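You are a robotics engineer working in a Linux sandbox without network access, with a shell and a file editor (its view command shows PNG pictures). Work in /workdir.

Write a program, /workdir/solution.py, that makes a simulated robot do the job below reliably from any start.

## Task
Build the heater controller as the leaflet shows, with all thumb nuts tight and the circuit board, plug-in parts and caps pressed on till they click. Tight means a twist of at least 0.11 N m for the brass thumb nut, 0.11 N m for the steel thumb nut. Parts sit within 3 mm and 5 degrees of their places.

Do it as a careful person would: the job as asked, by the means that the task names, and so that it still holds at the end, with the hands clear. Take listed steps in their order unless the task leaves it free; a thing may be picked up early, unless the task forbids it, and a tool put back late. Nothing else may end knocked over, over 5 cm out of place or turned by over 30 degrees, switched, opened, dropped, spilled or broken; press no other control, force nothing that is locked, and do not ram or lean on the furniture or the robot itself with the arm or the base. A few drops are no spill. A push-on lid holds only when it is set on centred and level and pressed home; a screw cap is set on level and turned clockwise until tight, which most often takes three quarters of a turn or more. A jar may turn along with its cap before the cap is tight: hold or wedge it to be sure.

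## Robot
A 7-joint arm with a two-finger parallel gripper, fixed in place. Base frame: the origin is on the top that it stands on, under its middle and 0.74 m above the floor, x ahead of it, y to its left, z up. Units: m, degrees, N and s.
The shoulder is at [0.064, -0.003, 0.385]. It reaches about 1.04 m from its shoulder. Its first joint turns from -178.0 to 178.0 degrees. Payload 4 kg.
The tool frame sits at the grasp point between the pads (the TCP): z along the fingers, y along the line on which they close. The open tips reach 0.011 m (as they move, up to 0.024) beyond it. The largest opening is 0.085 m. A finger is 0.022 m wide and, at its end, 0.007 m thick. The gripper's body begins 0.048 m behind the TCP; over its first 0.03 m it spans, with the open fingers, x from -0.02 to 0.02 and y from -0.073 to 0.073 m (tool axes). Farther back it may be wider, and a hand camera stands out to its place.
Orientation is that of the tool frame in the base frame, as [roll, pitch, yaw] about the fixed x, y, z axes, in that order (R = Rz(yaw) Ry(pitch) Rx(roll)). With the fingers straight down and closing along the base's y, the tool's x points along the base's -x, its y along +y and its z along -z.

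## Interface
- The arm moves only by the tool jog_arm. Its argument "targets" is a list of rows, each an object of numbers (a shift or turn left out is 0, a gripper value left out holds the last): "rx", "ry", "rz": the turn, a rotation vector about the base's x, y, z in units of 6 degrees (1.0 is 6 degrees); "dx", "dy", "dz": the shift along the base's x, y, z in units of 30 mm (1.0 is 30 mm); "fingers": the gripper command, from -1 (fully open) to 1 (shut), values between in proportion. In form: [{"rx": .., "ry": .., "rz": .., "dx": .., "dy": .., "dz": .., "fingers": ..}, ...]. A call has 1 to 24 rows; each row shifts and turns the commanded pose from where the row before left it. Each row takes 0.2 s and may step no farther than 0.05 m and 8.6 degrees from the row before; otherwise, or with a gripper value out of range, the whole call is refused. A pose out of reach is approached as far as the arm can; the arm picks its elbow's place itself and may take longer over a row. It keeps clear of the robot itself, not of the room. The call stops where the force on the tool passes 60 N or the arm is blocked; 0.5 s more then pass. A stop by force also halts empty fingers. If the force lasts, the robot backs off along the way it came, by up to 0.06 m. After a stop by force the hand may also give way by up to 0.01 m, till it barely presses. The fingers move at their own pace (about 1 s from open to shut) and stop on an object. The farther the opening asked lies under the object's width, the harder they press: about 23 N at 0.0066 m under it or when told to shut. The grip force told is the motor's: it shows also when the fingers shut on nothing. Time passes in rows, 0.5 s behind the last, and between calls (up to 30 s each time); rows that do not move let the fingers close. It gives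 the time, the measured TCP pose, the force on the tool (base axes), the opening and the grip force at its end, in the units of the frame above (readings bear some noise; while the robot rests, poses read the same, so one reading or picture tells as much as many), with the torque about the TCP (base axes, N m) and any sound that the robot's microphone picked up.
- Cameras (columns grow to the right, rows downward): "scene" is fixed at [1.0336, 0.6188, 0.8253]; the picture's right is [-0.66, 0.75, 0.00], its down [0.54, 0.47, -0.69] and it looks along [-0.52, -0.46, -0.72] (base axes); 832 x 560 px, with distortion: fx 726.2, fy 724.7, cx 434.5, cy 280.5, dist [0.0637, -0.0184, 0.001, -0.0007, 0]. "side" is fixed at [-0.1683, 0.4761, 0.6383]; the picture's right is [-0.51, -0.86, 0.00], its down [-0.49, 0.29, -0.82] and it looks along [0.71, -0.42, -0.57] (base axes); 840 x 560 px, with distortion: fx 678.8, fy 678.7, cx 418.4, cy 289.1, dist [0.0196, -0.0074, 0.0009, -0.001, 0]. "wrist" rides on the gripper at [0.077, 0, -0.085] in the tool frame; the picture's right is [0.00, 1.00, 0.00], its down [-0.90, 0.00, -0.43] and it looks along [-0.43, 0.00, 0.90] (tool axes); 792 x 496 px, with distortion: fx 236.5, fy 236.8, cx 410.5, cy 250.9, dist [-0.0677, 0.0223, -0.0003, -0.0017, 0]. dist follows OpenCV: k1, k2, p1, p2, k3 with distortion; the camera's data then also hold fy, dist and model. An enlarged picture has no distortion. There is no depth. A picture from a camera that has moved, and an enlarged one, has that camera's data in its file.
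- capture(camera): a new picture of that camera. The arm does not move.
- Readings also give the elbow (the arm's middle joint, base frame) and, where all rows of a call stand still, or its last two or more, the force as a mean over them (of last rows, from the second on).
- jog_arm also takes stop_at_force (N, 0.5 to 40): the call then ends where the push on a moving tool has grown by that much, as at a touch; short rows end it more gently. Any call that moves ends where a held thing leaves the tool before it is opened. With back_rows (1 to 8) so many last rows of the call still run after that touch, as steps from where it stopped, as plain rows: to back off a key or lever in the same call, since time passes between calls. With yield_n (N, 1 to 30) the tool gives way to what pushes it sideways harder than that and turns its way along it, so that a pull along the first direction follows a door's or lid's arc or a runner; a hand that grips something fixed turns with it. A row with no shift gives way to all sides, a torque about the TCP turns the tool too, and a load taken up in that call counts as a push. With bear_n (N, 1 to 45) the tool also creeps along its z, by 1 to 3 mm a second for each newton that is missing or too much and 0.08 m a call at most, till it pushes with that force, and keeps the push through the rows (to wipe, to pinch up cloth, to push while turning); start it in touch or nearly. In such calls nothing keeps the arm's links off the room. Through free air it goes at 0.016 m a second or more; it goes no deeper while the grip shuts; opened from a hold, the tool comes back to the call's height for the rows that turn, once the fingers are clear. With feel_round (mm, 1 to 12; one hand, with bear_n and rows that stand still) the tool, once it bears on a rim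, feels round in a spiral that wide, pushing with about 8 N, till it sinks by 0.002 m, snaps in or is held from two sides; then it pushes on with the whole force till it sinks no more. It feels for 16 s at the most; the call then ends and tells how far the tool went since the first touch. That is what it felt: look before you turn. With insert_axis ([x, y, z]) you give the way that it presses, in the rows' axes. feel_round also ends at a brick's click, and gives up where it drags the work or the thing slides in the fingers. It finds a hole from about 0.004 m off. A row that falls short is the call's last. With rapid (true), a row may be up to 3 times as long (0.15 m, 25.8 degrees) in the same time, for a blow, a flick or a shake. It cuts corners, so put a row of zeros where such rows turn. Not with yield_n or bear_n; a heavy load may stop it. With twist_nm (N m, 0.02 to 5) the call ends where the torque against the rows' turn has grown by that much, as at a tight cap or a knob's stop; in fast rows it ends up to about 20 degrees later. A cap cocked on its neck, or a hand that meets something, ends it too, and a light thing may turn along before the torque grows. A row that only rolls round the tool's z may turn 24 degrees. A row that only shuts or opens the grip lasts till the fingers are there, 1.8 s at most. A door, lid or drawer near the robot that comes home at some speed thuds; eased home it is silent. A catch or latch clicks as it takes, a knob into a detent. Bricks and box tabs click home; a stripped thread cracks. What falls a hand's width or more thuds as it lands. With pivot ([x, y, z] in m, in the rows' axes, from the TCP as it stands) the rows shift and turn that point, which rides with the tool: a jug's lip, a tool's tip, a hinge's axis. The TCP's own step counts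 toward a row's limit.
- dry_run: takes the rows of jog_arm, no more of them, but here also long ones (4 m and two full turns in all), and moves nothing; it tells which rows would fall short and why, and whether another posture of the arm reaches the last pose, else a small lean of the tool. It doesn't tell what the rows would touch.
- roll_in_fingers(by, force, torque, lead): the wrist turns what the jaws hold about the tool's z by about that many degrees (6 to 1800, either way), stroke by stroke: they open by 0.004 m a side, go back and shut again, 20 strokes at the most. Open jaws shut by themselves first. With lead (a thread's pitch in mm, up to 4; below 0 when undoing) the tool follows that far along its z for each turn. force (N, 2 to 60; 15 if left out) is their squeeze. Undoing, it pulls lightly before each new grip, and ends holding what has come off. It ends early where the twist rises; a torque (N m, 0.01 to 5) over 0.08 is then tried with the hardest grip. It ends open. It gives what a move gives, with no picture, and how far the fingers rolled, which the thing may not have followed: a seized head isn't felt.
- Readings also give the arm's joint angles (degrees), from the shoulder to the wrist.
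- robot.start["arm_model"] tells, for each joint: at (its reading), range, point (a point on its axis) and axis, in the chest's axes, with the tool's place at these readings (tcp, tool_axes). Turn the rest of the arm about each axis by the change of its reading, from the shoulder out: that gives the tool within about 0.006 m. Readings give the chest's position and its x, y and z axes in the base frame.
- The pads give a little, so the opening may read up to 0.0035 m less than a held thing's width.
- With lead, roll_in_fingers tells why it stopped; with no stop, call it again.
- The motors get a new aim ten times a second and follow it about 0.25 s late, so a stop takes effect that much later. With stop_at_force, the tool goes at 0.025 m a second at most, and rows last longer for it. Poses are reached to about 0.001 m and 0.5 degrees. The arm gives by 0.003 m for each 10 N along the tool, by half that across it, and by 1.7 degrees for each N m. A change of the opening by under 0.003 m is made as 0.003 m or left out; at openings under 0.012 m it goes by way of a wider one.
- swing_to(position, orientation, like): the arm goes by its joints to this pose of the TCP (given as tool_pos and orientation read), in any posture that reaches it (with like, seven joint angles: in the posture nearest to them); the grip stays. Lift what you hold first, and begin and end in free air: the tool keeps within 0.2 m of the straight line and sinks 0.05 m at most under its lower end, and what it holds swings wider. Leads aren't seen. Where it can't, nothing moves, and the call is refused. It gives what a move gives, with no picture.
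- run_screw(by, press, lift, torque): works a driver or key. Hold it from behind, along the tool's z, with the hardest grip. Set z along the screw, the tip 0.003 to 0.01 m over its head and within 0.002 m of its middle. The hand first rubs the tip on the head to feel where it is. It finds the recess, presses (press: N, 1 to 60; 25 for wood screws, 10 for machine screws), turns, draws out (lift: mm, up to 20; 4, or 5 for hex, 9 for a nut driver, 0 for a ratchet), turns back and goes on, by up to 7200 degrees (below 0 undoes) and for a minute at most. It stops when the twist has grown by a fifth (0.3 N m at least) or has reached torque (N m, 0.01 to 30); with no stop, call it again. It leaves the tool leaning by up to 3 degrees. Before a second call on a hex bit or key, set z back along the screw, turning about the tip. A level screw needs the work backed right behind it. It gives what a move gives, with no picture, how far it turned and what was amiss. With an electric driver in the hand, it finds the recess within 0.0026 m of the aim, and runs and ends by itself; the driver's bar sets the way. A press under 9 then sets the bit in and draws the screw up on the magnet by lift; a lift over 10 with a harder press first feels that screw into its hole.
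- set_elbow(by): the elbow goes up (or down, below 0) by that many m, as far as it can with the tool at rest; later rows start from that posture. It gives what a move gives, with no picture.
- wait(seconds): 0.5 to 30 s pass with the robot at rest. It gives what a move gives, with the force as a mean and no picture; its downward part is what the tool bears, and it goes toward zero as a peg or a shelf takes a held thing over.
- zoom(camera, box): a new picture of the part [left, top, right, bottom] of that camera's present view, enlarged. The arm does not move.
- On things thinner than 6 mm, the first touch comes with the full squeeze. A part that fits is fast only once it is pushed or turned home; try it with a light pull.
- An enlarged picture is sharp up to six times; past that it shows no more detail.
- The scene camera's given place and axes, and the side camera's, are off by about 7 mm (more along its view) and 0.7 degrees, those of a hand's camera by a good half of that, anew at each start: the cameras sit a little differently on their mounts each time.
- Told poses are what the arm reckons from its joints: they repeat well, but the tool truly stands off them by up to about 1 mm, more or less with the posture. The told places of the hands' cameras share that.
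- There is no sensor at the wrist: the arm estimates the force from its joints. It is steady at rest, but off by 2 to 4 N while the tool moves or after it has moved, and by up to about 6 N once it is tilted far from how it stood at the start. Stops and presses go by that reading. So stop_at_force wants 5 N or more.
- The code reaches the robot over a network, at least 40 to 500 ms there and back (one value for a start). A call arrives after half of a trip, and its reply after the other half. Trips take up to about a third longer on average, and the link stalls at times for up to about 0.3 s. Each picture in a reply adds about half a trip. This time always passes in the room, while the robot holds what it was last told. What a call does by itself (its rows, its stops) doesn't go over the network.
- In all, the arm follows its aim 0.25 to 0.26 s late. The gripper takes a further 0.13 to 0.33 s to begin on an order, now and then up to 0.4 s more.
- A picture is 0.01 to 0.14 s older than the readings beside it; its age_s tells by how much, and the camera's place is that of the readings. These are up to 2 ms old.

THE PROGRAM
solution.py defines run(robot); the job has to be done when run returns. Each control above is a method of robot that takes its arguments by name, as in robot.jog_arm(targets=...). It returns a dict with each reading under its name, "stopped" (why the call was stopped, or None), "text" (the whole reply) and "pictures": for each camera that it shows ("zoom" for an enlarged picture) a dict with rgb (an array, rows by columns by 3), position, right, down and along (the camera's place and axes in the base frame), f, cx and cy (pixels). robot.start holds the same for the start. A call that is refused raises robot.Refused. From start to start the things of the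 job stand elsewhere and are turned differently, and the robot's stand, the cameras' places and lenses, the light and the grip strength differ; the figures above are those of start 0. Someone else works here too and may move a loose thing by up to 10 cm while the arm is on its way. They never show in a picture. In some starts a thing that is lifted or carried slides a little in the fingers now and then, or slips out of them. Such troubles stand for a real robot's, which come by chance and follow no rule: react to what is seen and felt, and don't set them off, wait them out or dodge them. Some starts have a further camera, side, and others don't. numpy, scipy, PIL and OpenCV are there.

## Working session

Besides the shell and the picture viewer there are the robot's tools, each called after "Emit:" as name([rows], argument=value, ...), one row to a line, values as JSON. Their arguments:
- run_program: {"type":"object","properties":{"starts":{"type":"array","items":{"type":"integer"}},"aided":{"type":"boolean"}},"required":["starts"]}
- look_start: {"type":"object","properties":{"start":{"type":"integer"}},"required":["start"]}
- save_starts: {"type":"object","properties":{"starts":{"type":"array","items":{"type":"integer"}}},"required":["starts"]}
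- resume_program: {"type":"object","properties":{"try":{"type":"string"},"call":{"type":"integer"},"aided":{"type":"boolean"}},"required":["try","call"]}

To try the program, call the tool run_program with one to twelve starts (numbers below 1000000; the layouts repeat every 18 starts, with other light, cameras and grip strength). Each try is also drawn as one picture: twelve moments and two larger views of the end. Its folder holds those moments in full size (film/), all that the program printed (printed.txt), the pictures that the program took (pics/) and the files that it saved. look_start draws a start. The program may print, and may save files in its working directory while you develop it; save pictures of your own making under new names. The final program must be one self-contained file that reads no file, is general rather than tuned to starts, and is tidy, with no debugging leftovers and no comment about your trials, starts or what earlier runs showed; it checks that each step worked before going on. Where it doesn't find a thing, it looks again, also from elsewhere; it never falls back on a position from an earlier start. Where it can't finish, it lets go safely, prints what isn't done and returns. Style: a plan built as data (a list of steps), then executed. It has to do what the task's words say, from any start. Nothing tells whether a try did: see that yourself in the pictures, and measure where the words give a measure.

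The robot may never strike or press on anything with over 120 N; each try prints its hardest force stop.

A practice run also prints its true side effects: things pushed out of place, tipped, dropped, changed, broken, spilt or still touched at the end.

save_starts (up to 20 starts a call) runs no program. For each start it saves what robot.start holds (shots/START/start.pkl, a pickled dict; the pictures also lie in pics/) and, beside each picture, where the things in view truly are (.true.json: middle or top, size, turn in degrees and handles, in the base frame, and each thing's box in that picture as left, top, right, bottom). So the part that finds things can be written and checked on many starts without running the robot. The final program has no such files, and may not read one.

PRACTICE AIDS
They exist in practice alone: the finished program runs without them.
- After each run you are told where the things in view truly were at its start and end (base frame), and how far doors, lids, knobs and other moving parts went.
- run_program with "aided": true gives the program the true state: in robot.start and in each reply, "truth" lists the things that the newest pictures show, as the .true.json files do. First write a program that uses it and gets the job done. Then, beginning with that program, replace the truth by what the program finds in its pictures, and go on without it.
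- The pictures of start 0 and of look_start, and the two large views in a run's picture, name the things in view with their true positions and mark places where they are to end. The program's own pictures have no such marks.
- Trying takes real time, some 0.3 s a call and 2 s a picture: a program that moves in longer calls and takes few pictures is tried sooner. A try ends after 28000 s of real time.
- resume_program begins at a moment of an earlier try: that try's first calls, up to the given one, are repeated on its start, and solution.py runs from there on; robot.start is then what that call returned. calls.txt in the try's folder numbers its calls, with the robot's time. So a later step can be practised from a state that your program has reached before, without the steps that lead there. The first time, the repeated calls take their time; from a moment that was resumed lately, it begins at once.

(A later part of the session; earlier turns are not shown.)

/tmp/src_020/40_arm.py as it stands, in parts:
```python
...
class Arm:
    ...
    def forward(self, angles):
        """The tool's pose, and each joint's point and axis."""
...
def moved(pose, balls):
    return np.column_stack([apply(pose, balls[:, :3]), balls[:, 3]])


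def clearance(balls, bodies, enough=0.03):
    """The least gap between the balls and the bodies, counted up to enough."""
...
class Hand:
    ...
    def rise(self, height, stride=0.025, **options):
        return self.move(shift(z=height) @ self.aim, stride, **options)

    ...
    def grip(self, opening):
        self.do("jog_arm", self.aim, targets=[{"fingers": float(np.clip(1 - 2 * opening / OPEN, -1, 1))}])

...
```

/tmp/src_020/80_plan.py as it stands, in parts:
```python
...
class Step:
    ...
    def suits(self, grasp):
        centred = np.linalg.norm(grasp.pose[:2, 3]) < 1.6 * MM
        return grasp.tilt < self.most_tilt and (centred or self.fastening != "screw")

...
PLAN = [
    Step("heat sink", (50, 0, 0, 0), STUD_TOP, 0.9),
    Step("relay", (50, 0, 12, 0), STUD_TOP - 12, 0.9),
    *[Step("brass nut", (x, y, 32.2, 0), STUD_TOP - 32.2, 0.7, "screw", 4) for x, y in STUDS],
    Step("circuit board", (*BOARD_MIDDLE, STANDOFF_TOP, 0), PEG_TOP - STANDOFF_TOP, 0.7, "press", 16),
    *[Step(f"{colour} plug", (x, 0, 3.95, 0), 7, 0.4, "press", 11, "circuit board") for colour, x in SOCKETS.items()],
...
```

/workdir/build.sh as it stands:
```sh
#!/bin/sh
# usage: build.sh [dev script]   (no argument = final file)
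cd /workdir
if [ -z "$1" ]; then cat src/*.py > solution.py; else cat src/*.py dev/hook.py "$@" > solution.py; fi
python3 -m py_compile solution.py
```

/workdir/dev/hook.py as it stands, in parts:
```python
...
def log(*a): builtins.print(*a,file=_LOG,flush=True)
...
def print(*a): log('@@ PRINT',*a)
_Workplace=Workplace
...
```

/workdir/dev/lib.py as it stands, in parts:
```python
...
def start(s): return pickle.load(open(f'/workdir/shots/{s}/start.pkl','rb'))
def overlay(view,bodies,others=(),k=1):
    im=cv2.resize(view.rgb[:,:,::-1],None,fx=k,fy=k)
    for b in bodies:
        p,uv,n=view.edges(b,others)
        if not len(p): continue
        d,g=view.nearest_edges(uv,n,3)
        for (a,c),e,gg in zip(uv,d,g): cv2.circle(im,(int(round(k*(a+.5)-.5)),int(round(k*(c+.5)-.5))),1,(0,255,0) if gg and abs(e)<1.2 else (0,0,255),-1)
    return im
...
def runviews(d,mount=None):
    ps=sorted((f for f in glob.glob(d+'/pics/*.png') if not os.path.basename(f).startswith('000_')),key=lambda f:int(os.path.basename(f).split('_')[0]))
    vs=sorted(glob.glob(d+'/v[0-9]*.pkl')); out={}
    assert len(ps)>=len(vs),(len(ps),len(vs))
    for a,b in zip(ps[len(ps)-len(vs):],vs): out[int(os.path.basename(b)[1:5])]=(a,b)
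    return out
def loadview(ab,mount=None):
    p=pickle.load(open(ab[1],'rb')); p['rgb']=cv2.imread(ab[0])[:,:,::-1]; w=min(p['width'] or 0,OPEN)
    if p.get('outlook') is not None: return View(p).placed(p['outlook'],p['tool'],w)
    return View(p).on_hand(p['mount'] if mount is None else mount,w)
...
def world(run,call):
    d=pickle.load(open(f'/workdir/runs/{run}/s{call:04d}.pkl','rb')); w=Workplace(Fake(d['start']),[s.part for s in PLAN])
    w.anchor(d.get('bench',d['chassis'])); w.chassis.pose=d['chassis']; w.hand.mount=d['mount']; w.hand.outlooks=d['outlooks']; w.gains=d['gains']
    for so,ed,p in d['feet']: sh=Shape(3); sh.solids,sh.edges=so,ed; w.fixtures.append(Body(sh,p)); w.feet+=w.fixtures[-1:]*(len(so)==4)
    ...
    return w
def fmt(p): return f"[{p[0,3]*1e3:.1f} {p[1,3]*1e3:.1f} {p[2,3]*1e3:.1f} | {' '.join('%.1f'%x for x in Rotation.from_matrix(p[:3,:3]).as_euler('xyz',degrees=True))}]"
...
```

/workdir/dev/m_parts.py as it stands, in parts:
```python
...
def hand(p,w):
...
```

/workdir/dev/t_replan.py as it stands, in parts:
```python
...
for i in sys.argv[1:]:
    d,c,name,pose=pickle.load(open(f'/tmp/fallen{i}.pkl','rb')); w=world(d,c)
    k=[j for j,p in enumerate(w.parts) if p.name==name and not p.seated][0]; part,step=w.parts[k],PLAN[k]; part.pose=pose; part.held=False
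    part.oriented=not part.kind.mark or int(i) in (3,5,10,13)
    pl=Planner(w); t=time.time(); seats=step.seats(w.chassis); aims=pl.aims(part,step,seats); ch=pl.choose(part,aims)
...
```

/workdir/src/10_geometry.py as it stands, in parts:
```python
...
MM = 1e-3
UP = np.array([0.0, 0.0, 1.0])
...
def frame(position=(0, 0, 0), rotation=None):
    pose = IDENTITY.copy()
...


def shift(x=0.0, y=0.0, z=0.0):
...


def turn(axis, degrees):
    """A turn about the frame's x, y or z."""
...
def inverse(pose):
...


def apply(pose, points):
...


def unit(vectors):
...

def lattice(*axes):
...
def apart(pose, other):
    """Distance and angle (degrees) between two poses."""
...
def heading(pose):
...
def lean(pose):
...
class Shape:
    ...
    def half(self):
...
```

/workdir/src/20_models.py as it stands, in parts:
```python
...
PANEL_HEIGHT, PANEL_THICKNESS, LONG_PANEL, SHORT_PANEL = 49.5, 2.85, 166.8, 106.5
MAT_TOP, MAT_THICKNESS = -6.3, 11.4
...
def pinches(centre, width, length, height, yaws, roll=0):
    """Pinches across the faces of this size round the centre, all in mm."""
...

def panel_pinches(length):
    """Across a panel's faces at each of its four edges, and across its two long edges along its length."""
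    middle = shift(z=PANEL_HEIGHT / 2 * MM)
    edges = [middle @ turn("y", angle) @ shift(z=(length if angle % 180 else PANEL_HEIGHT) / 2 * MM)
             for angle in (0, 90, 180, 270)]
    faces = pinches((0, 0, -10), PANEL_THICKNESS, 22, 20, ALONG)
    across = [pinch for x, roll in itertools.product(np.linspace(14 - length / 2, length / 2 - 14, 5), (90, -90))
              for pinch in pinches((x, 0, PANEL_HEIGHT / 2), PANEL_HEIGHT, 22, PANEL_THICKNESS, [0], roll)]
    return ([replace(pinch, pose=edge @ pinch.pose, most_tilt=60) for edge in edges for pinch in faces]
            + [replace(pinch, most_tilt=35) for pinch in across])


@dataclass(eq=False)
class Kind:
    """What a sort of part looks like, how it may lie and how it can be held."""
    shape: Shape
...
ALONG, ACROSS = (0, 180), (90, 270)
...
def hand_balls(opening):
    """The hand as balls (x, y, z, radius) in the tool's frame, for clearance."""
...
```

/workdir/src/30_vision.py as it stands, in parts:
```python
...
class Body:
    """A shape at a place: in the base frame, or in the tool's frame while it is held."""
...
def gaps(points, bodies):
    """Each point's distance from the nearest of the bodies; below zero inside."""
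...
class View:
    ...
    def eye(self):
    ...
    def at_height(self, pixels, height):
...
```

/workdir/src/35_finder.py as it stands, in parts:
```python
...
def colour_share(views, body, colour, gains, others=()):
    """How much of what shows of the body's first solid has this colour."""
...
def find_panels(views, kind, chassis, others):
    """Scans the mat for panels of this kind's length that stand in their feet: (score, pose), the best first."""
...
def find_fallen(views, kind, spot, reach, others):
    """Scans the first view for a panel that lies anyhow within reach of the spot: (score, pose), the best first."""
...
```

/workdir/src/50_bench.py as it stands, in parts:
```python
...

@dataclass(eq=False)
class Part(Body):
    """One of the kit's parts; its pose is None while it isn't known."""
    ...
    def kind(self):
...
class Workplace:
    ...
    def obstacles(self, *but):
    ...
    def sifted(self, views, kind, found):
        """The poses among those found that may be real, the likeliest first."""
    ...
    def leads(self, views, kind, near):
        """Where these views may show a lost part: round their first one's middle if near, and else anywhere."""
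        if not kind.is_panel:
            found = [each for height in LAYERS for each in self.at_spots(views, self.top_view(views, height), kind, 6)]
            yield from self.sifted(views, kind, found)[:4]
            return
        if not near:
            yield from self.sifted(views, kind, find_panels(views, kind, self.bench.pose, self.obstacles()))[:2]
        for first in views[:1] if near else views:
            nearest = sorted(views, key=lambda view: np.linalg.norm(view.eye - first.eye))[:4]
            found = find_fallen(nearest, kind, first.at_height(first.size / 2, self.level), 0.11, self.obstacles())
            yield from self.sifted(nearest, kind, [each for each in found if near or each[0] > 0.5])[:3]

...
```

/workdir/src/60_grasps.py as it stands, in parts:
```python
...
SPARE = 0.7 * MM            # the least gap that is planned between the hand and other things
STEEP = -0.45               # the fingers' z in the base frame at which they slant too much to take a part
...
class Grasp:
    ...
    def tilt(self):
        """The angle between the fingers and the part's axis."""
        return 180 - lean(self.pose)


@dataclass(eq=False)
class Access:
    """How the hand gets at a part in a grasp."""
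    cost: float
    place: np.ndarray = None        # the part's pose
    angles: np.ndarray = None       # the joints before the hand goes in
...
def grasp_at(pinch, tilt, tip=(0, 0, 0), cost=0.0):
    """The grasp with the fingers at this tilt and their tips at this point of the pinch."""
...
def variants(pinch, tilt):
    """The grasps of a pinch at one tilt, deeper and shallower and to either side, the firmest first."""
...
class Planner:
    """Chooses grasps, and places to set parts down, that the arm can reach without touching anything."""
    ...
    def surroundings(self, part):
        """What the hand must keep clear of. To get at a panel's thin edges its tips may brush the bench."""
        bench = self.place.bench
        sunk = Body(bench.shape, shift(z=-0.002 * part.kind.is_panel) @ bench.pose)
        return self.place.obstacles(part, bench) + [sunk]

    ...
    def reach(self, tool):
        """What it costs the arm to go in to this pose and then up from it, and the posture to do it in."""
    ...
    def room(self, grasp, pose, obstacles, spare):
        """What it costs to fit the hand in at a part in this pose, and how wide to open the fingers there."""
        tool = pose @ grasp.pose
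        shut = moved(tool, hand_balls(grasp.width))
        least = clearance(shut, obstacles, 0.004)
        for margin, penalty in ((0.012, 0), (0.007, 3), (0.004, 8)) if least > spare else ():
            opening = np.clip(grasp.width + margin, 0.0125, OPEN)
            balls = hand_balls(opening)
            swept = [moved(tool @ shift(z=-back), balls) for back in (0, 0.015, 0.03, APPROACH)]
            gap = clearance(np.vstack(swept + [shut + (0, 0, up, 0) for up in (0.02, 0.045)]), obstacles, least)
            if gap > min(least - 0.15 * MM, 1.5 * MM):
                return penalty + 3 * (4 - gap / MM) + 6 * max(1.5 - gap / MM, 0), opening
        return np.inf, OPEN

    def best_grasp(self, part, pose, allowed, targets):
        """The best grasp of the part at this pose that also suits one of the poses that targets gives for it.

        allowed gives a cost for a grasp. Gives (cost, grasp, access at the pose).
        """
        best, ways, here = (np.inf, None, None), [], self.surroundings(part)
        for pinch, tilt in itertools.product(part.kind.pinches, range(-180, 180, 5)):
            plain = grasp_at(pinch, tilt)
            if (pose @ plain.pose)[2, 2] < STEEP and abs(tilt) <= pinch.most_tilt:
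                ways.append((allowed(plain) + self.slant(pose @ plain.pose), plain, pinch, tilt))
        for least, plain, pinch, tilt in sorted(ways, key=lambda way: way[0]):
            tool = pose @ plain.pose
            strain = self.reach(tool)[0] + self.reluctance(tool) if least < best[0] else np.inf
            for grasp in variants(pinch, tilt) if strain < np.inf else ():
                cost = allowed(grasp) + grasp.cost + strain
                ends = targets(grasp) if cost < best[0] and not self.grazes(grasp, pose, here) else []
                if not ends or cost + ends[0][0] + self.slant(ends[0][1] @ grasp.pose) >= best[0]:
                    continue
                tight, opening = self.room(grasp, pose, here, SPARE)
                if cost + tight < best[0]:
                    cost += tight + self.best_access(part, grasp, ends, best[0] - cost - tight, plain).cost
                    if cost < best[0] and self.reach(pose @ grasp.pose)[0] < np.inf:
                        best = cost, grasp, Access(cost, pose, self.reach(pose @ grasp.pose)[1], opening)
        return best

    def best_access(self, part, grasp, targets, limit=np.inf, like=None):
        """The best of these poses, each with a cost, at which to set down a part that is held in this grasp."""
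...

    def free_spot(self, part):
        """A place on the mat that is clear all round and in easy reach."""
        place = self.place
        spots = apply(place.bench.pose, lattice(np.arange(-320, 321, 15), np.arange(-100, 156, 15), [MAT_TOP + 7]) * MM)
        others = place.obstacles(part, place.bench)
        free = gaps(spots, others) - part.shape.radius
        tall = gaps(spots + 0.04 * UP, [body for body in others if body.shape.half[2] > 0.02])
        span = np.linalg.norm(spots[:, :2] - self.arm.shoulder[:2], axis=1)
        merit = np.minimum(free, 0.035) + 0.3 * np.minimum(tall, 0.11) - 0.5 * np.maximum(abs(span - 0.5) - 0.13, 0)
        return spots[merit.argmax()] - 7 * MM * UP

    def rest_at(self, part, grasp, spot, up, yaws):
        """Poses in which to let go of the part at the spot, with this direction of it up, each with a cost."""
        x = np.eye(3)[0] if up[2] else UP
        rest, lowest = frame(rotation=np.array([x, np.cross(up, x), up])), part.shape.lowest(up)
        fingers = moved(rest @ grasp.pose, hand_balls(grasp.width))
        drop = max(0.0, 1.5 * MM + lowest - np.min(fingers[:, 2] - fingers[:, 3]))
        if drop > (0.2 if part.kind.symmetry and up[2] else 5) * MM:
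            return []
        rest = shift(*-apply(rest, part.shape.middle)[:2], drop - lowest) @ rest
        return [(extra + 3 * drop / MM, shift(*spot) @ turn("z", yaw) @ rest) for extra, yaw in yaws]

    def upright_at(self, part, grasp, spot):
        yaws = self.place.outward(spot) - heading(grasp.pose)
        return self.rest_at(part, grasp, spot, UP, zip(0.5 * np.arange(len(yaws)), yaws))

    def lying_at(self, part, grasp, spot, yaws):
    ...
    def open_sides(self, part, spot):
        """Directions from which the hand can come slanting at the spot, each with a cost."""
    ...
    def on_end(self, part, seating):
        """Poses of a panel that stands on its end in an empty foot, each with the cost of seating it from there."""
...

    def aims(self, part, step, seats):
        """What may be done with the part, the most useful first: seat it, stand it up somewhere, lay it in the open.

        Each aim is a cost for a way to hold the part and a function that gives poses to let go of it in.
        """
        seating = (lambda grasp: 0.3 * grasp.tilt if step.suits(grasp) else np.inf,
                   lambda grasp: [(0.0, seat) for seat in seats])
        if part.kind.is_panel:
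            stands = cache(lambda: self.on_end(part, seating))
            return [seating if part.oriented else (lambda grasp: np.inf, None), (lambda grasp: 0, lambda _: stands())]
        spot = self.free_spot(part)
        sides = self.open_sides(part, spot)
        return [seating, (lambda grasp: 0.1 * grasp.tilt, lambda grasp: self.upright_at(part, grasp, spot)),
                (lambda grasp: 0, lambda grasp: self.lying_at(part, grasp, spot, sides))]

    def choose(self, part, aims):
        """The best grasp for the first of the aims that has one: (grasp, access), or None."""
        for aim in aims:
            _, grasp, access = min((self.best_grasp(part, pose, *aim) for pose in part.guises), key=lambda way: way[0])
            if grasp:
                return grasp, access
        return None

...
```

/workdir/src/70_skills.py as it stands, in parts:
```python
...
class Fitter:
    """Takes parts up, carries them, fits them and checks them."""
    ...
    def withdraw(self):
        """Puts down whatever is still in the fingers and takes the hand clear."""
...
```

```bash
cd /workdir && python3 - <<'E'
s=open('src/20_models.py').read()
old=s[s.index("def panel_pinches"):s.index("@dataclass(eq=False)\nclass Kind")]
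new='''def panel_pinches(length):
    """Across a panel's faces at each of its four edges, and across its two long edges, squarely or askew."""
    middle, found = shift(z=PANEL_HEIGHT / 2 * MM), []
    for angle, pinch in itertools.product((0, 90, 180, 270), pinches((0, 0, -10), PANEL_THICKNESS, 22, 20, ALONG)):
        edge = middle @ turn("y", angle) @ shift(z=(length if angle % 180 else PANEL_HEIGHT) / 2 * MM)
        found.append(replace(pinch, pose=edge @ pinch.pose, most_tilt=60))
    for x, roll, skew in itertools.product(np.linspace(-1, 1, 7) * (length / 2 - 12), (90, -90), (0, -13, 13, -26, 26)):
        c, s = np.cos(np.radians(skew)), np.sin(np.radians(abs(skew)))
        pinch, = pinches((0, 0, -s * PANEL_HEIGHT / 2), c * PANEL_HEIGHT + s * PANEL_THICKNESS, 22, PANEL_THICKNESS, [0])
        found.append(replace(pinch, pose=middle @ shift(x * MM) @ turn("x", roll + skew) @ pinch.pose,
                             most_tilt=10 if skew else 30))
    return found


'''
s=s.replace(old,new)
open('src/20_models.py','w').write(s)

s=open('src/60_grasps.py').read()
old=s[s.index("    def free_spot"):s.index("    def upright_at")]
new='''    def free_spot(self, part):
        """A place on the mat that is clear all round and in easy reach. A panel is to lie lengthwise there."""
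        place, (end, radius) = self.place, (part.shape.half[0], 0.025) if part.kind.is_panel else (0, part.shape.radius)
        xs, ys = np.arange(-0.32 + end, 0.321 - end, 0.015), np.arange(-0.1, 0.156, 0.015)
        spots, others = apply(place.bench.pose, lattice(xs, ys, [(MAT_TOP + 7) * MM])), place.obstacles(part, place.bench)
        free = np.min([gaps(spots + x * place.bench.pose[:3, 0], others) for x in np.linspace(-end, end, 7)], 0) - radius
        tall = gaps(spots + 0.04 * UP, [body for body in others if body.shape.half[2] > 0.02])
        span = np.linalg.norm(spots[:, :2] - self.arm.shoulder[:2], axis=1)
        merit = np.minimum(free, 0.035) + 0.3 * np.minimum(tall, 0.11) - 0.5 * np.maximum(abs(span - 0.5) - 0.13, 0)
        return spots[merit.argmax()] - 7 * MM * UP

    def rest_at(self, part, grasp, spot, up, yaws):
        """Poses in which to let go of the part at the spot, with this direction of it up, each with a cost."""
        x = np.eye(3)[0] if up[2] or part.kind.is_panel else UP
        rest, lowest = frame(rotation=np.array([x, np.cross(up, x), up])), part.shape.lowest(up)
        fingers = moved(rest @ grasp.pose, hand_balls(grasp.width))
        drop = max(0.0, 1.5 * MM + lowest - np.min(fingers[:, 2] - fingers[:, 3]))
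        if drop > (0.2 if part.kind.symmetry and up[2] == 1 else 5) * MM:
            return []
        rest = shift(*-apply(rest, part.shape.middle)[:2], drop - lowest) @ rest
        return [(extra + 3 * drop / MM, shift(*spot) @ turn("z", yaw) @ rest) for extra, yaw in yaws]

'''
s=s.replace(old,new)
old=s[s.index("    def aims("):s.index("    def choose")]
new='''    def flat_at(self, part, grasp, spot):
        up, yaws = -grasp.pose[:3, 2] * (0, 1, 1), heading(self.place.bench.pose) + np.array(ALONG)
        return self.rest_at(part, grasp, spot, unit(up), zip((0, 0), yaws)) if abs(up[1]) > 0.5 else []

    def aims(self, part, step, seats):
        """What may be done with the part, the most useful first: seat it, stand it up somewhere, lay it in the open.

        Each aim is a cost for a way to hold the part and a function that gives poses to let go of it in.
        """
        seating = (lambda grasp: 0.3 * grasp.tilt if step.suits(grasp) else np.inf,
                   lambda grasp: [(0.0, seat) for seat in seats])
        spot = self.free_spot(part)
        if part.kind.is_panel:
            stands = cache(lambda: self.on_end(part, seating))
            return [seating if part.oriented else (lambda grasp: np.inf, None),
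                    (lambda grasp: 0 if grasp.is_square else np.inf, lambda grasp: stands()),
                    (lambda grasp: 0, lambda grasp: self.flat_at(part, grasp, spot))]
        sides = self.open_sides(part, spot)
        return [seating, (lambda grasp: 0.1 * grasp.tilt, lambda grasp: self.upright_at(part, grasp, spot)),
                (lambda grasp: 0, lambda grasp: self.lying_at(part, grasp, spot, sides))]

'''
s=s.replace(old,new)
s=s.replace('''        return 180 - lean(self.pose)

''','''        return 180 - lean(self.pose)

    @property
    def is_square(self):
        """Whether the fingers close along one of the part's axes."""
        return np.abs(self.pose[:3, 1]).max() > 0.99

''')
s=s.replace("""            if (pose @ plain.pose)[2, 2] < STEEP and abs(tilt) <= pinch.most_tilt:
""","""            if abs(tilt) <= pinch.most_tilt and (pose @ plain.pose)[2, 2] < STEEP:
""")
open('src/60_grasps.py','w').write(s)

s=open('src/50_bench.py').read()
s=s.replace("""        if not near:
            yield from self.sifted(views, kind, find_panels(views, kind, self.bench.pose, self.obstacles()))[:2]
""","""        standing = find_panels(views, kind, self.bench.pose, self.obstacles())
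        yield from self.sifted(views, kind, [each for each in standing if each[0] > 0.45])[:2]
""")
open('src/50_bench.py','w').write(s)
E
cat > /tmp/t9.py <<'E'
import sys; sys.path.insert(0,'/workdir/dev')
from lib import *
d,c,name,pose=pickle.load(open(f'/tmp/fallen9.pkl','rb')); w=world(d,c); R=runviews('runs/'+d); views=[loadview(R[k]) for k in sorted(j for j in R if j>c)[:2]]
part=[p for p in w.parts if p.name==name][0]; part.pose=None
r=find_fallen(views,part.kind,views[0].at_height(views[0].size/2,w.level),0.11,w.obstacles())
for sc,p in r[:5]:
    b=Body(part.shape,p); print('%.2f'%sc,fmt(inverse(w.bench.pose)@p),[(getattr(o,'name',i),round(float(np.mean(gaps(apply(p,b.shape.core),[o])<0)),2)) for i,o in enumerate(w.obstacles()) if (gaps(apply(p,b.shape.core),[o])<0).any()],colour_share(views,b,'black',w.gains,w.obstacles(w.bench)))
cv2.imwrite('/tmp/o.png',np.hstack([overlay(v,[Body(part.shape,r[0][1]),w.fixtures[3]],w.obstacles()) for v in views]))
E
export OMP_NUM_THREADS=1 OPENBLAS_NUM_THREADS=1; tail -n +12 /tmp/a.txt; (python3 /tmp/t9.py > /tmp/b.txt 2>&1 &); timeout 560 python3 dev/t_replan.py 1 2 6 7 8 10 11 12; cat /tmp/b.txt
```

```text
020_start29 8 76s 4 heat sink: new 2 old 10 ([365.3 106.8 -7.5 | -9.3 -8.2 -127.6])
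020_start33 8 69s 4 
017_start12 8 68s 4 
1 018_start0 black panel or=False lean 58 56s NONE; way out [-96.0 -114.5 39.8 | -180.0 0.0 61.2] [ 6. 24. -0.] stands [127, 127, 127, 127, 127, 127, 127, 127, 130, 130, 130, 130]
2 018_start1 silver panel or=False lean 69 27s NONE; way out [-213.2 -23.8 29.4 | 180.0 0.0 -15.3] [ 11. -11.  -0.] stands [130, 130, 130, 130, 167, 167, 167, 167]
6 018_start10 silver panel or=False lean 66 7s NONE; way out [-192.3 -12.5 28.9 | -180.0 0.0 16.6] [-5. -1.  0.] stands [130, 130, 130, 130, 132, 132, 132, 132]
7 018_start10 black panel or=False lean 90 45s NONE; way out [-104.6 -91.9 29.2 | -180.0 0.0 80.9] [-75.  -0.   0.] stands [127, 127, 127, 127, 127, 127, 127, 127, 130, 130, 130, 130, 130, 130, 130, 130]
8 018_start12 silver panel or=False lean 112 6s NONE; way out [-194.3 -13.2 28.1 | -180.0 0.0 25.3] [-5.  0.  0.] stands [130, 130, 130, 130, 131, 131, 131, 131]
10 018_start16 silver panel or=True lean 64 8s NONE; way out [-194.3 -30.8 29.9 | -180.0 0.0 1.6] [ -3. -10.   0.] stands [62, 62, 67, 200, 200, 200, 200, 200]
11 018_start16 black panel or=False lean 91 9s NONE; way out [-102.8 -95.2 31.0 | 180.0 -20.0 -7.7] [-75.   0.   0.] stands [127, 127, 127, 127, 127, 127, 127, 127, 164, 164, 164, 164, 164, 164, 164, 164]
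12 020_start23 vent panel or=True lean 72 100s w 50 cost 250 tool [-159.9 -4.7 22.4 | 161.9 0.3 20.4] -> rank 1 cost 194 place [-335.7 -96.5 46.5 | 80.4 -87.3 99.8] tool [-311.3 -114.8 88.8 | 170.4 -87.3 99.8] stands [127, 127, 127, 127, 127, 127]
0.60 [-92.5 -132.1 -12.0 | 25.7 0.5 -179.7] [(3, 0.35)] 0.04074941291119685
0.57 [-90.7 -110.5 32.8 | 161.5 -2.6 1.5] [(1, 0.04), (3, 0.2)] 0.1980083938539466
0.53 [-99.3 -111.0 31.2 | 161.0 -1.0 1.1] [(1, 0.1), (3, 0.23)] 0.15713231153989587
0.52 [-106.8 -65.7 -0.9 | 76.2 -1.2 0.6] [(10, 0.08)] 0.9818722782986913
0.50 [-99.8 -112.5 18.2 | 97.9 -17.1 176.8] [] 0.9999999999998446
```

```bash
cd /workdir && cat > /tmp/t6.py <<'E'
import sys; sys.path.insert(0,'/workdir/dev')
from lib import *
for i in sys.argv[1:]:
    d,c,name,pose=pickle.load(open(f'/tmp/fallen{i}.pkl','rb')); w=world(d,c)
    k=[j for j,p in enumerate(w.parts) if p.name==name and not p.seated][0]; part,step=w.parts[k],PLAN[k]; part.pose=pose
    pl=Planner(w); here=pl.surroundings(part); B=inverse(w.bench.pose); res=[]
    names=[getattr(o,'name',None) or f'fix{w.fixtures.index(o) if o in w.fixtures else "bench"}' for o in here]
    for pinch in part.kind.pinches[8:]:
        plain=grasp_at(pinch,0)
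        if (pose@plain.pose)[2,2]>STEEP: continue
        for tilt in (0,):
          for g in variants(pinch,tilt):
            if abs((inverse(pinch.pose)@g.pose)[0,3])>0.001: continue
            balls=moved(pose@g.pose,hand_balls(g.width+0.004)); cl=[clearance(balls,[o]) for o in here]
            res.append((min(cl),g,pinch,sorted(zip(np.round(np.array(cl)*1e3,1),names))[:2]))
    res.sort(key=lambda r:-r[0]); print(i,name,fmt(B@pose)); seen=[]
    spot=pl.free_spot(part); print('  spot',np.round(apply(B,spot)*1e3))
    for cl,g,p,why in res:
        if p in seen: continue
        seen.append(p); ends=pl.flat_at(part,g,spot)
        print('  ',fmt(B@pose@g.pose),'w %.1f'%(g.width*1e3),[(float(a),b) for a,b in why],'room',pl.room(g,pose,here,SPARE)[0],'ends',len(ends),pl.best_access(part,g,ends).cost)
        if len(seen)>2: break
E
export OMP_NUM_THREADS=1 OPENBLAS_NUM_THREADS=1; python3 /tmp/t6.py 1 2 6 7 8 10 11 | sed -E 's/([0-9]\.[0-9])[0-9]+/\1/g'
```

```text
1 black panel [-98.5 -93.6 1.5 | 58.0 5.5 3.3]
  spot [213.  65.  -6.]
   [-24.1 -99.6 24.8 | 148.0 5.5 3.3] w 49.5 [(-2.4, 'fix3'), (-2.1, 'fixbench')] room inf ends 2 inf
   [-47.7 -101.0 27.1 | 148.0 5.5 3.3] w 49.5 [(-2.5, 'fix3'), (0.1, 'fixbench')] room inf ends 2 inf
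   [-142.3 -106.4 36.2 | 148.0 5.5 3.3] w 49.5 [(-3.1, 'fix3'), (-2.4, 'fix10')] room inf ends 2 inf
2 silver panel [-215.1 -0.9 -4.9 | 68.5 0.3 4.6]
  spot [-27. -85.  -6.]
   [-142.1 -15.9 18.4 | 171.5 0.3 4.6] w 48.9 [(1.9, 'fixbench'), (2.0, 'fix9')] room 7.6 ends 2 inf
   [-166.2 -12.6 22.7 | 158.5 0.3 4.6] w 49.5 [(0.3, 'fixbench'), (1.9, 'vent panel')] room inf ends 2 inf
   [-142.5 -10.7 22.6 | 158.5 0.3 4.6] w 49.5 [(0.2, 'fixbench'), (4.0, 'vent panel')] room inf ends 2 inf
6 silver panel [-191.3 -35.1 -6.4 | 66.2 0.0 -177.6]
  spot [ 33. -85.  -6.]
   [-120.6 -17.7 22.2 | 156.2 0.0 -177.6] w 49.5 [(-1.1, 'fixbench'), (3.9, 'fix0')] room inf ends 2 inf
   [-192.3 -12.2 12.2 | -177.8 0.0 -177.6] w 45.7 [(-2.0, 'fix7'), (-1.4, 'fixbench')] room inf ends 2 inf
   [-144.4 -18.7 22.2 | 156.2 0.0 -177.6] w 49.5 [(-2.2, 'fix9'), (-1.1, 'fixbench')] room inf ends 2 inf
7 black panel [-104.9 -116.7 4.3 | 89.8 -5.9 179.4]
  spot [ 33. -85.  -6.]
   [-174.5 -88.6 23.2 | -167.2 -5.9 179.4] w 48.9 [(1.1, 'fix3'), (1.2, 'fix9')] room inf ends 2 inf
   [-126.8 -88.4 21.2 | -167.2 -5.9 179.4] w 48.9 [(0.3, 'fix3'), (1.8, 'fixbench')] room inf ends 2 inf
   [-173.6 -91.3 31.9 | 179.8 -5.9 179.4] w 49.5 [(-0.1, 'fix3'), (6.6, 'fix9')] room inf ends 2 inf
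8 silver panel [-195.9 9.7 12.2 | 112.0 0.3 4.0]
  spot [  3. -85.  -6.]
   [-122.9 -10.5 17.2 | -171.0 0.3 4.0] w 48.9 [(0.4, 'fixbench'), (5.2, 'fix0')] room inf ends 2 inf
   [-122.5 -15.8 21.3 | -158.0 0.3 4.0] w 49.5 [(-1.3, 'fixbench'), (4.5, 'fix0')] room inf ends 2 inf
   [-123.1 -7.5 12.5 | 176.0 0.3 4.0] w 45.7 [(-2.0, 'fixbench'), (9.0, 'fix0')] room inf ends 2 inf
10 silver panel [-199.2 -9.1 -6.1 | 64.2 0.2 12.7]
  spot [-12. -85.  -6.]
   [-124.6 -15.2 14.5 | -179.8 0.2 12.7] w 45.7 [(2.0, 'fixbench'), (2.8, 'fix0')] room 9.0 ends 2 inf
   [-125.3 -11.9 18.9 | 167.2 0.2 12.7] w 48.9 [(0.3, 'fixbench'), (8.3, 'fix0')] room inf ends 2 inf
   [-126.5 -6.5 22.7 | 154.2 0.2 12.7] w 49.5 [(-1.4, 'fixbench'), (5.8, 'vent panel')] room inf ends 2 inf
11 black panel [-95.0 -71.8 4.8 | 91.5 5.3 3.6]
  spot [-12. -85.  -6.]
   [-163.9 -96.8 19.8 | 155.5 5.3 3.6] w 45.7 [(-4.4, 'fixbench'), (-3.8, 'fix3')] room inf ends 2 inf
   [-116.0 -95.0 20.8 | 168.5 5.3 3.6] w 48.9 [(-5.8, 'fix3'), (1.1, 'fix0')] room inf ends 2 inf
   [-139.7 -96.5 23.0 | 168.5 5.3 3.6] w 48.9 [(-6.1, 'fix3'), (4.3, 'fixbench')] room inf ends 2 inf
```

```bash
cd /workdir && sed -i 's/^    part.oriented=not/    for p in w.parts[:9]:\n        if not p.seated: p.pose=None\n    part.oriented=not/' dev/t_replan.py && sed -i 's/^    pl=Planner(w); here/    for p in w.parts[:9]:\n        if not p.seated: p.pose=None\n    pl=Planner(w); here/' /tmp/t6.py; export OMP_NUM_THREADS=1 OPENBLAS_NUM_THREADS=1; tail -n +15 /tmp/a.txt; (python3 /tmp/t6.py 2 6 7 8 | sed -E 's/([0-9]\.[0-9])[0-9]+/\1/g' | grep -v "^   \[" > /tmp/b.txt &) ; timeout 560 python3 dev/t_replan.py 1 2 6 7 8 10 11 | sed 's/stands.*//'; cat /tmp/b.txt
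```

```text
017_start13 8 93s 4 brass nut: new 6 old 6
017_start14 8 78s 4 green cap: new ? old ?
017_start16 8 73s 4 blue plug: new 6 old 6
017_start17 8 76s 4 
1 018_start0 black panel or=False lean 58 31s NONE; way out [-96.0 -114.5 39.8 | 180.0 0.0 -18.8] [-6. 24. -0.] 
2 018_start1 silver panel or=False lean 69 18s w 49 cost 48 tool [-142.1 -15.9 18.4 | 171.5 0.3 4.6] -> rank 2 cost 4 place [108.4 119.1 -4.3 | 77.0 0.0 -0.0] tool [179.8 95.0 16.0 | 180.0 0.0 -0.0] 
6 018_start10 silver panel or=False lean 66 6s NONE; way out [-192.3 -12.5 28.9 | -180.0 0.0 16.6] [-5. -1.  0.] 
7 018_start10 black panel or=False lean 90 36s NONE; way out [-104.6 -91.9 29.2 | -180.0 0.0 80.9] [-75.  -0.   0.] 
8 018_start12 silver panel or=False lean 112 6s NONE; way out [-194.3 -13.2 28.1 | -180.0 0.0 25.3] [-5.  0.  0.] 
10 018_start16 silver panel or=True lean 64 7s NONE; way out [-194.3 -30.8 29.9 | -180.0 0.0 1.6] [-4. -2.  0.] 
11 018_start16 black panel or=False lean 91 7s NONE; way out [-102.8 -95.2 31.0 | 180.0 -20.0 -7.7] [-75.   0.   0.] 
2 silver panel [-215.1 -0.9 -4.9 | 68.5 0.3 4.6]
  spot [108.  95.  -6.]
6 silver panel [-191.3 -35.1 -6.4 | 66.2 0.0 -177.6]
  spot [ 3. 95. -6.]
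7 black panel [-104.9 -116.7 4.3 | 89.8 -5.9 179.4]
  spot [ 3. 95. -6.]
8 silver panel [-195.9 9.7 12.2 | 112.0 0.3 4.0]
  spot [-27.  95.  -6.]
```

```bash
cd /workdir && python3 - <<'E'
s=open('src/60_grasps.py').read()
old=s[s.index("    def free_spot"):s.index("    def rest_at")]
new='''    def free_spots(self, part):
        """Places on the mat that are clear all round and in easy reach, the best first. Panels lie lengthwise."""
        place, others = self.place, self.place.obstacles(part, self.place.bench)
        end, radius, brink = (part.shape.half[0], 0.025, 0.35) if part.kind.is_panel else (0, part.shape.radius, 0.32)
        xs, ys = np.arange(end - brink, brink - end + MM, 0.015), np.arange(-0.1, 0.156, 0.015)
        spots = apply(place.bench.pose, lattice(xs, ys, [(MAT_TOP + 7) * MM]))
        free = np.min([gaps(spots + x * place.bench.pose[:3, 0], others) for x in np.linspace(-end, end, 7)], 0) - radius
        tall = gaps(spots + 0.04 * UP, [body for body in others if body.shape.half[2] > 0.02])
        span = np.linalg.norm(spots[:, :2] - self.arm.shoulder[:2], axis=1)
        merit = np.minimum(free, 0.035) + 0.3 * np.minimum(tall, 0.11) - 0.5 * np.maximum(abs(span - 0.5) - 0.13, 0)
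        return spots[np.argsort(-merit + (free < 0.003))] - 7 * MM * UP

'''
s=s.replace(old,new)
s=s.replace('''    def flat_at(self, part, grasp, spot):
        up, yaws = -grasp.pose[:3, 2] * (0, 1, 1), heading(self.place.bench.pose) + np.array(ALONG)
        return self.rest_at(part, grasp, spot, unit(up), zip((0, 0), yaws)) if abs(up[1]) > 0.5 else []
''','''    def flat_at(self, part, grasp, spots):
        up, yaw = -grasp.pose[:3, 2] * (0, 1, 1), heading(self.place.bench.pose)
        return [each for rank, spot in enumerate(spots) if abs(up[1]) > 0.5
                for each in self.rest_at(part, grasp, spot, unit(up), [(rank, yaw), (rank, yaw + 180)])]
''')
s=s.replace("""        spot = self.free_spot(part)
        if part""","""        spot, *other_spots = self.free_spots(part)
        if part""")
s=s.replace("self.flat_at(part, grasp, spot))]","self.flat_at(part, grasp, [spot, *other_spots[1:30:3]]))]")
s=s.replace("""        for margin, penalty in ((0.012, 0), (0.007, 3), (0.004, 8)) if least > spare else ():
""","""        ample = min(least - 0.15 * MM, 1.5 * MM)
        for margin, penalty, needed in ((0.012, 0, ample), (0.007, 3, ample), (0.004, 8, spare)) if least > spare else ():
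""")
s=s.replace("            if gap > min(least - 0.15 * MM, 1.5 * MM):\n","            if gap > min(needed, ample):\n")
s=s.replace("shift(z=-0.002 * part.kind.is_panel)","shift(z=-0.0025 * part.kind.is_panel)")
open('src/60_grasps.py','w').write(s)
s=open('src/20_models.py').read()
s=s.replace("(90, -90), (0, -13, 13, -26, 26)):","(90, -90), range(-30, 31, 10)):")
open('src/20_models.py','w').write(s)
s=open('src/60_grasps.py').read()
s=s.replace("max() > 0.99\n","max() > 0.995\n")
open('src/60_grasps.py','w').write(s)
E
export OMP_NUM_THREADS=1 OPENBLAS_NUM_THREADS=1; (python3 dev/t_replan.py 1 2 6 8 | sed 's/stands.*//' > /tmp/b.txt &) ; timeout 560 python3 dev/t_replan.py 7 10 11 0 | sed 's/stands.*//'; cat /tmp/b.txt
```

```text
7 018_start10 black panel or=False lean 90 44s w 49 cost 52 tool [-176.2 -88.7 26.2 | -170.2 -5.9 179.4] -> rank 2 cost 17 place [228.4 55.6 -2.8 | 80.0 -0.0 -180.0] tool [155.0 80.0 16.1 | 180.0 -0.0 -180.0] 
10 018_start16 silver panel or=True lean 64 7s w 47 cost 53 tool [-124.9 -14.0 16.6 | 174.2 0.2 12.7] -> rank 2 cost 11 place [18.4 101.7 -4.3 | 70.0 -0.0 180.0] tool [-53.0 125.0 16.3 | -180.0 -0.0 180.0] 
11 018_start16 black panel or=False lean 91 10s NONE; way out [-102.8 -95.2 31.0 | 180.0 -20.0 -7.7] [-75.   0.   0.] 
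0 018_start0 silver panel or=False lean 96 20s w 50 cost 211 tool [-136.9 -7.6 28.3 | -173.8 -1.5 10.6] -> rank 1 cost 194 place [-134.4 -45.7 76.5 | 85.2 -87.9 -85.3] tool [-159.0 -35.7 150.1 | 178.6 -82.9 -88.6] 
1 018_start0 black panel or=False lean 58 37s NONE; way out [-96.0 -114.5 39.8 | 180.0 0.0 -18.8] [-6. 24. -0.] 
2 018_start1 silver panel or=False lean 69 16s w 50 cost 269 tool [-144.5 -10.9 22.6 | 158.5 0.3 4.6] -> rank 1 cost 199 place [-286.5 -47.1 76.4 | 91.5 -87.1 -91.3] tool [-311.4 -30.4 146.7 | -178.5 -87.1 -91.3] 
6 018_start10 silver panel or=False lean 66 8s NONE; way out [-192.3 -12.5 28.9 | -180.0 0.0 16.6] [-5. -1.  0.] 
8 018_start12 silver panel or=False lean 112 7s w 47 cost 46 tool [-123.0 -8.6 14.7 | -178.0 0.3 4.0] -> rank 2 cost 6 place [243.4 56.7 12.6 | 110.0 -0.0 -180.0] tool [172.0 80.0 16.3 | 180.0 -0.0 -180.0] 
```

```bash
cd /workdir && cat > dev/x_drop.py <<'E'

# drop experiment: parts are let go of on their way; the program has to recover
_RNG=[None]; _TODO={}; _PEND=[None]
def _release(f,part):
    h=f.hand; log('@@ DROP',part.name,fmt(inverse(f.place.bench.pose)@h.tool@part.pose)); h.grip(h.width+0.006); h.grip(0)
_lift=Fitter.lift
def lift(self,part):
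    if _RNG[0] is None: _RNG[0]=np.random.default_rng(int(abs(self.hand.robot.start['pictures']['scene']['cx'])*1000)+SEED)
    rng=_RNG[0]
    if id(part) not in _TODO:
        _TODO[id(part)]=1
        if rng.random()<RATE(part):
            if rng.random()<0.55:
                self.hand.rise(rng.uniform(0.03,0.09),0.005); _release(self,part)
            else: _PEND[0]=(self,part,rng.uniform(0.03,0.2))
    _lift(self,part)
Fitter.lift=lift
_swing=_Workplace.swing
def swing(self,goal,angles):
    if _PEND[0] and self.held is _PEND[0][1]:
        f,part,far=_PEND[0]; _PEND[0]=None
        s=min(0.85,far/max(apart(goal,self.hand.tool)[0],1e-3)); stop=self.hand.angles+s*(angles-self.hand.angles)
        _swing(self,self.arm.forward(stop)[0],stop); _release(f,part)
    return _swing(self,goal,angles)
_Workplace.swing=swing
_fp=Fitter.fit_part
def fit_part(self,part,step):
    r=_fp(self,part,step)
    if not r:
        self.withdraw(); _PEND[0]=None
    return r or part.kind.is_panel or 'plug' in part.name or 'nut' in part.name or 'cap' in part.name
Fitter.fit_part=fit_part
E
cat > /tmp/rate.py <<'E'
SEED=1
RATE=lambda p: 0.5 if p.kind.is_panel else 0.3 if not p.kind.is_small else 0.15
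E
./build.sh /tmp/rate.py dev/x_drop.py && rm -rf /tmp/src_021 && cp -r src /tmp/src_021
```

```text
(no output)
```

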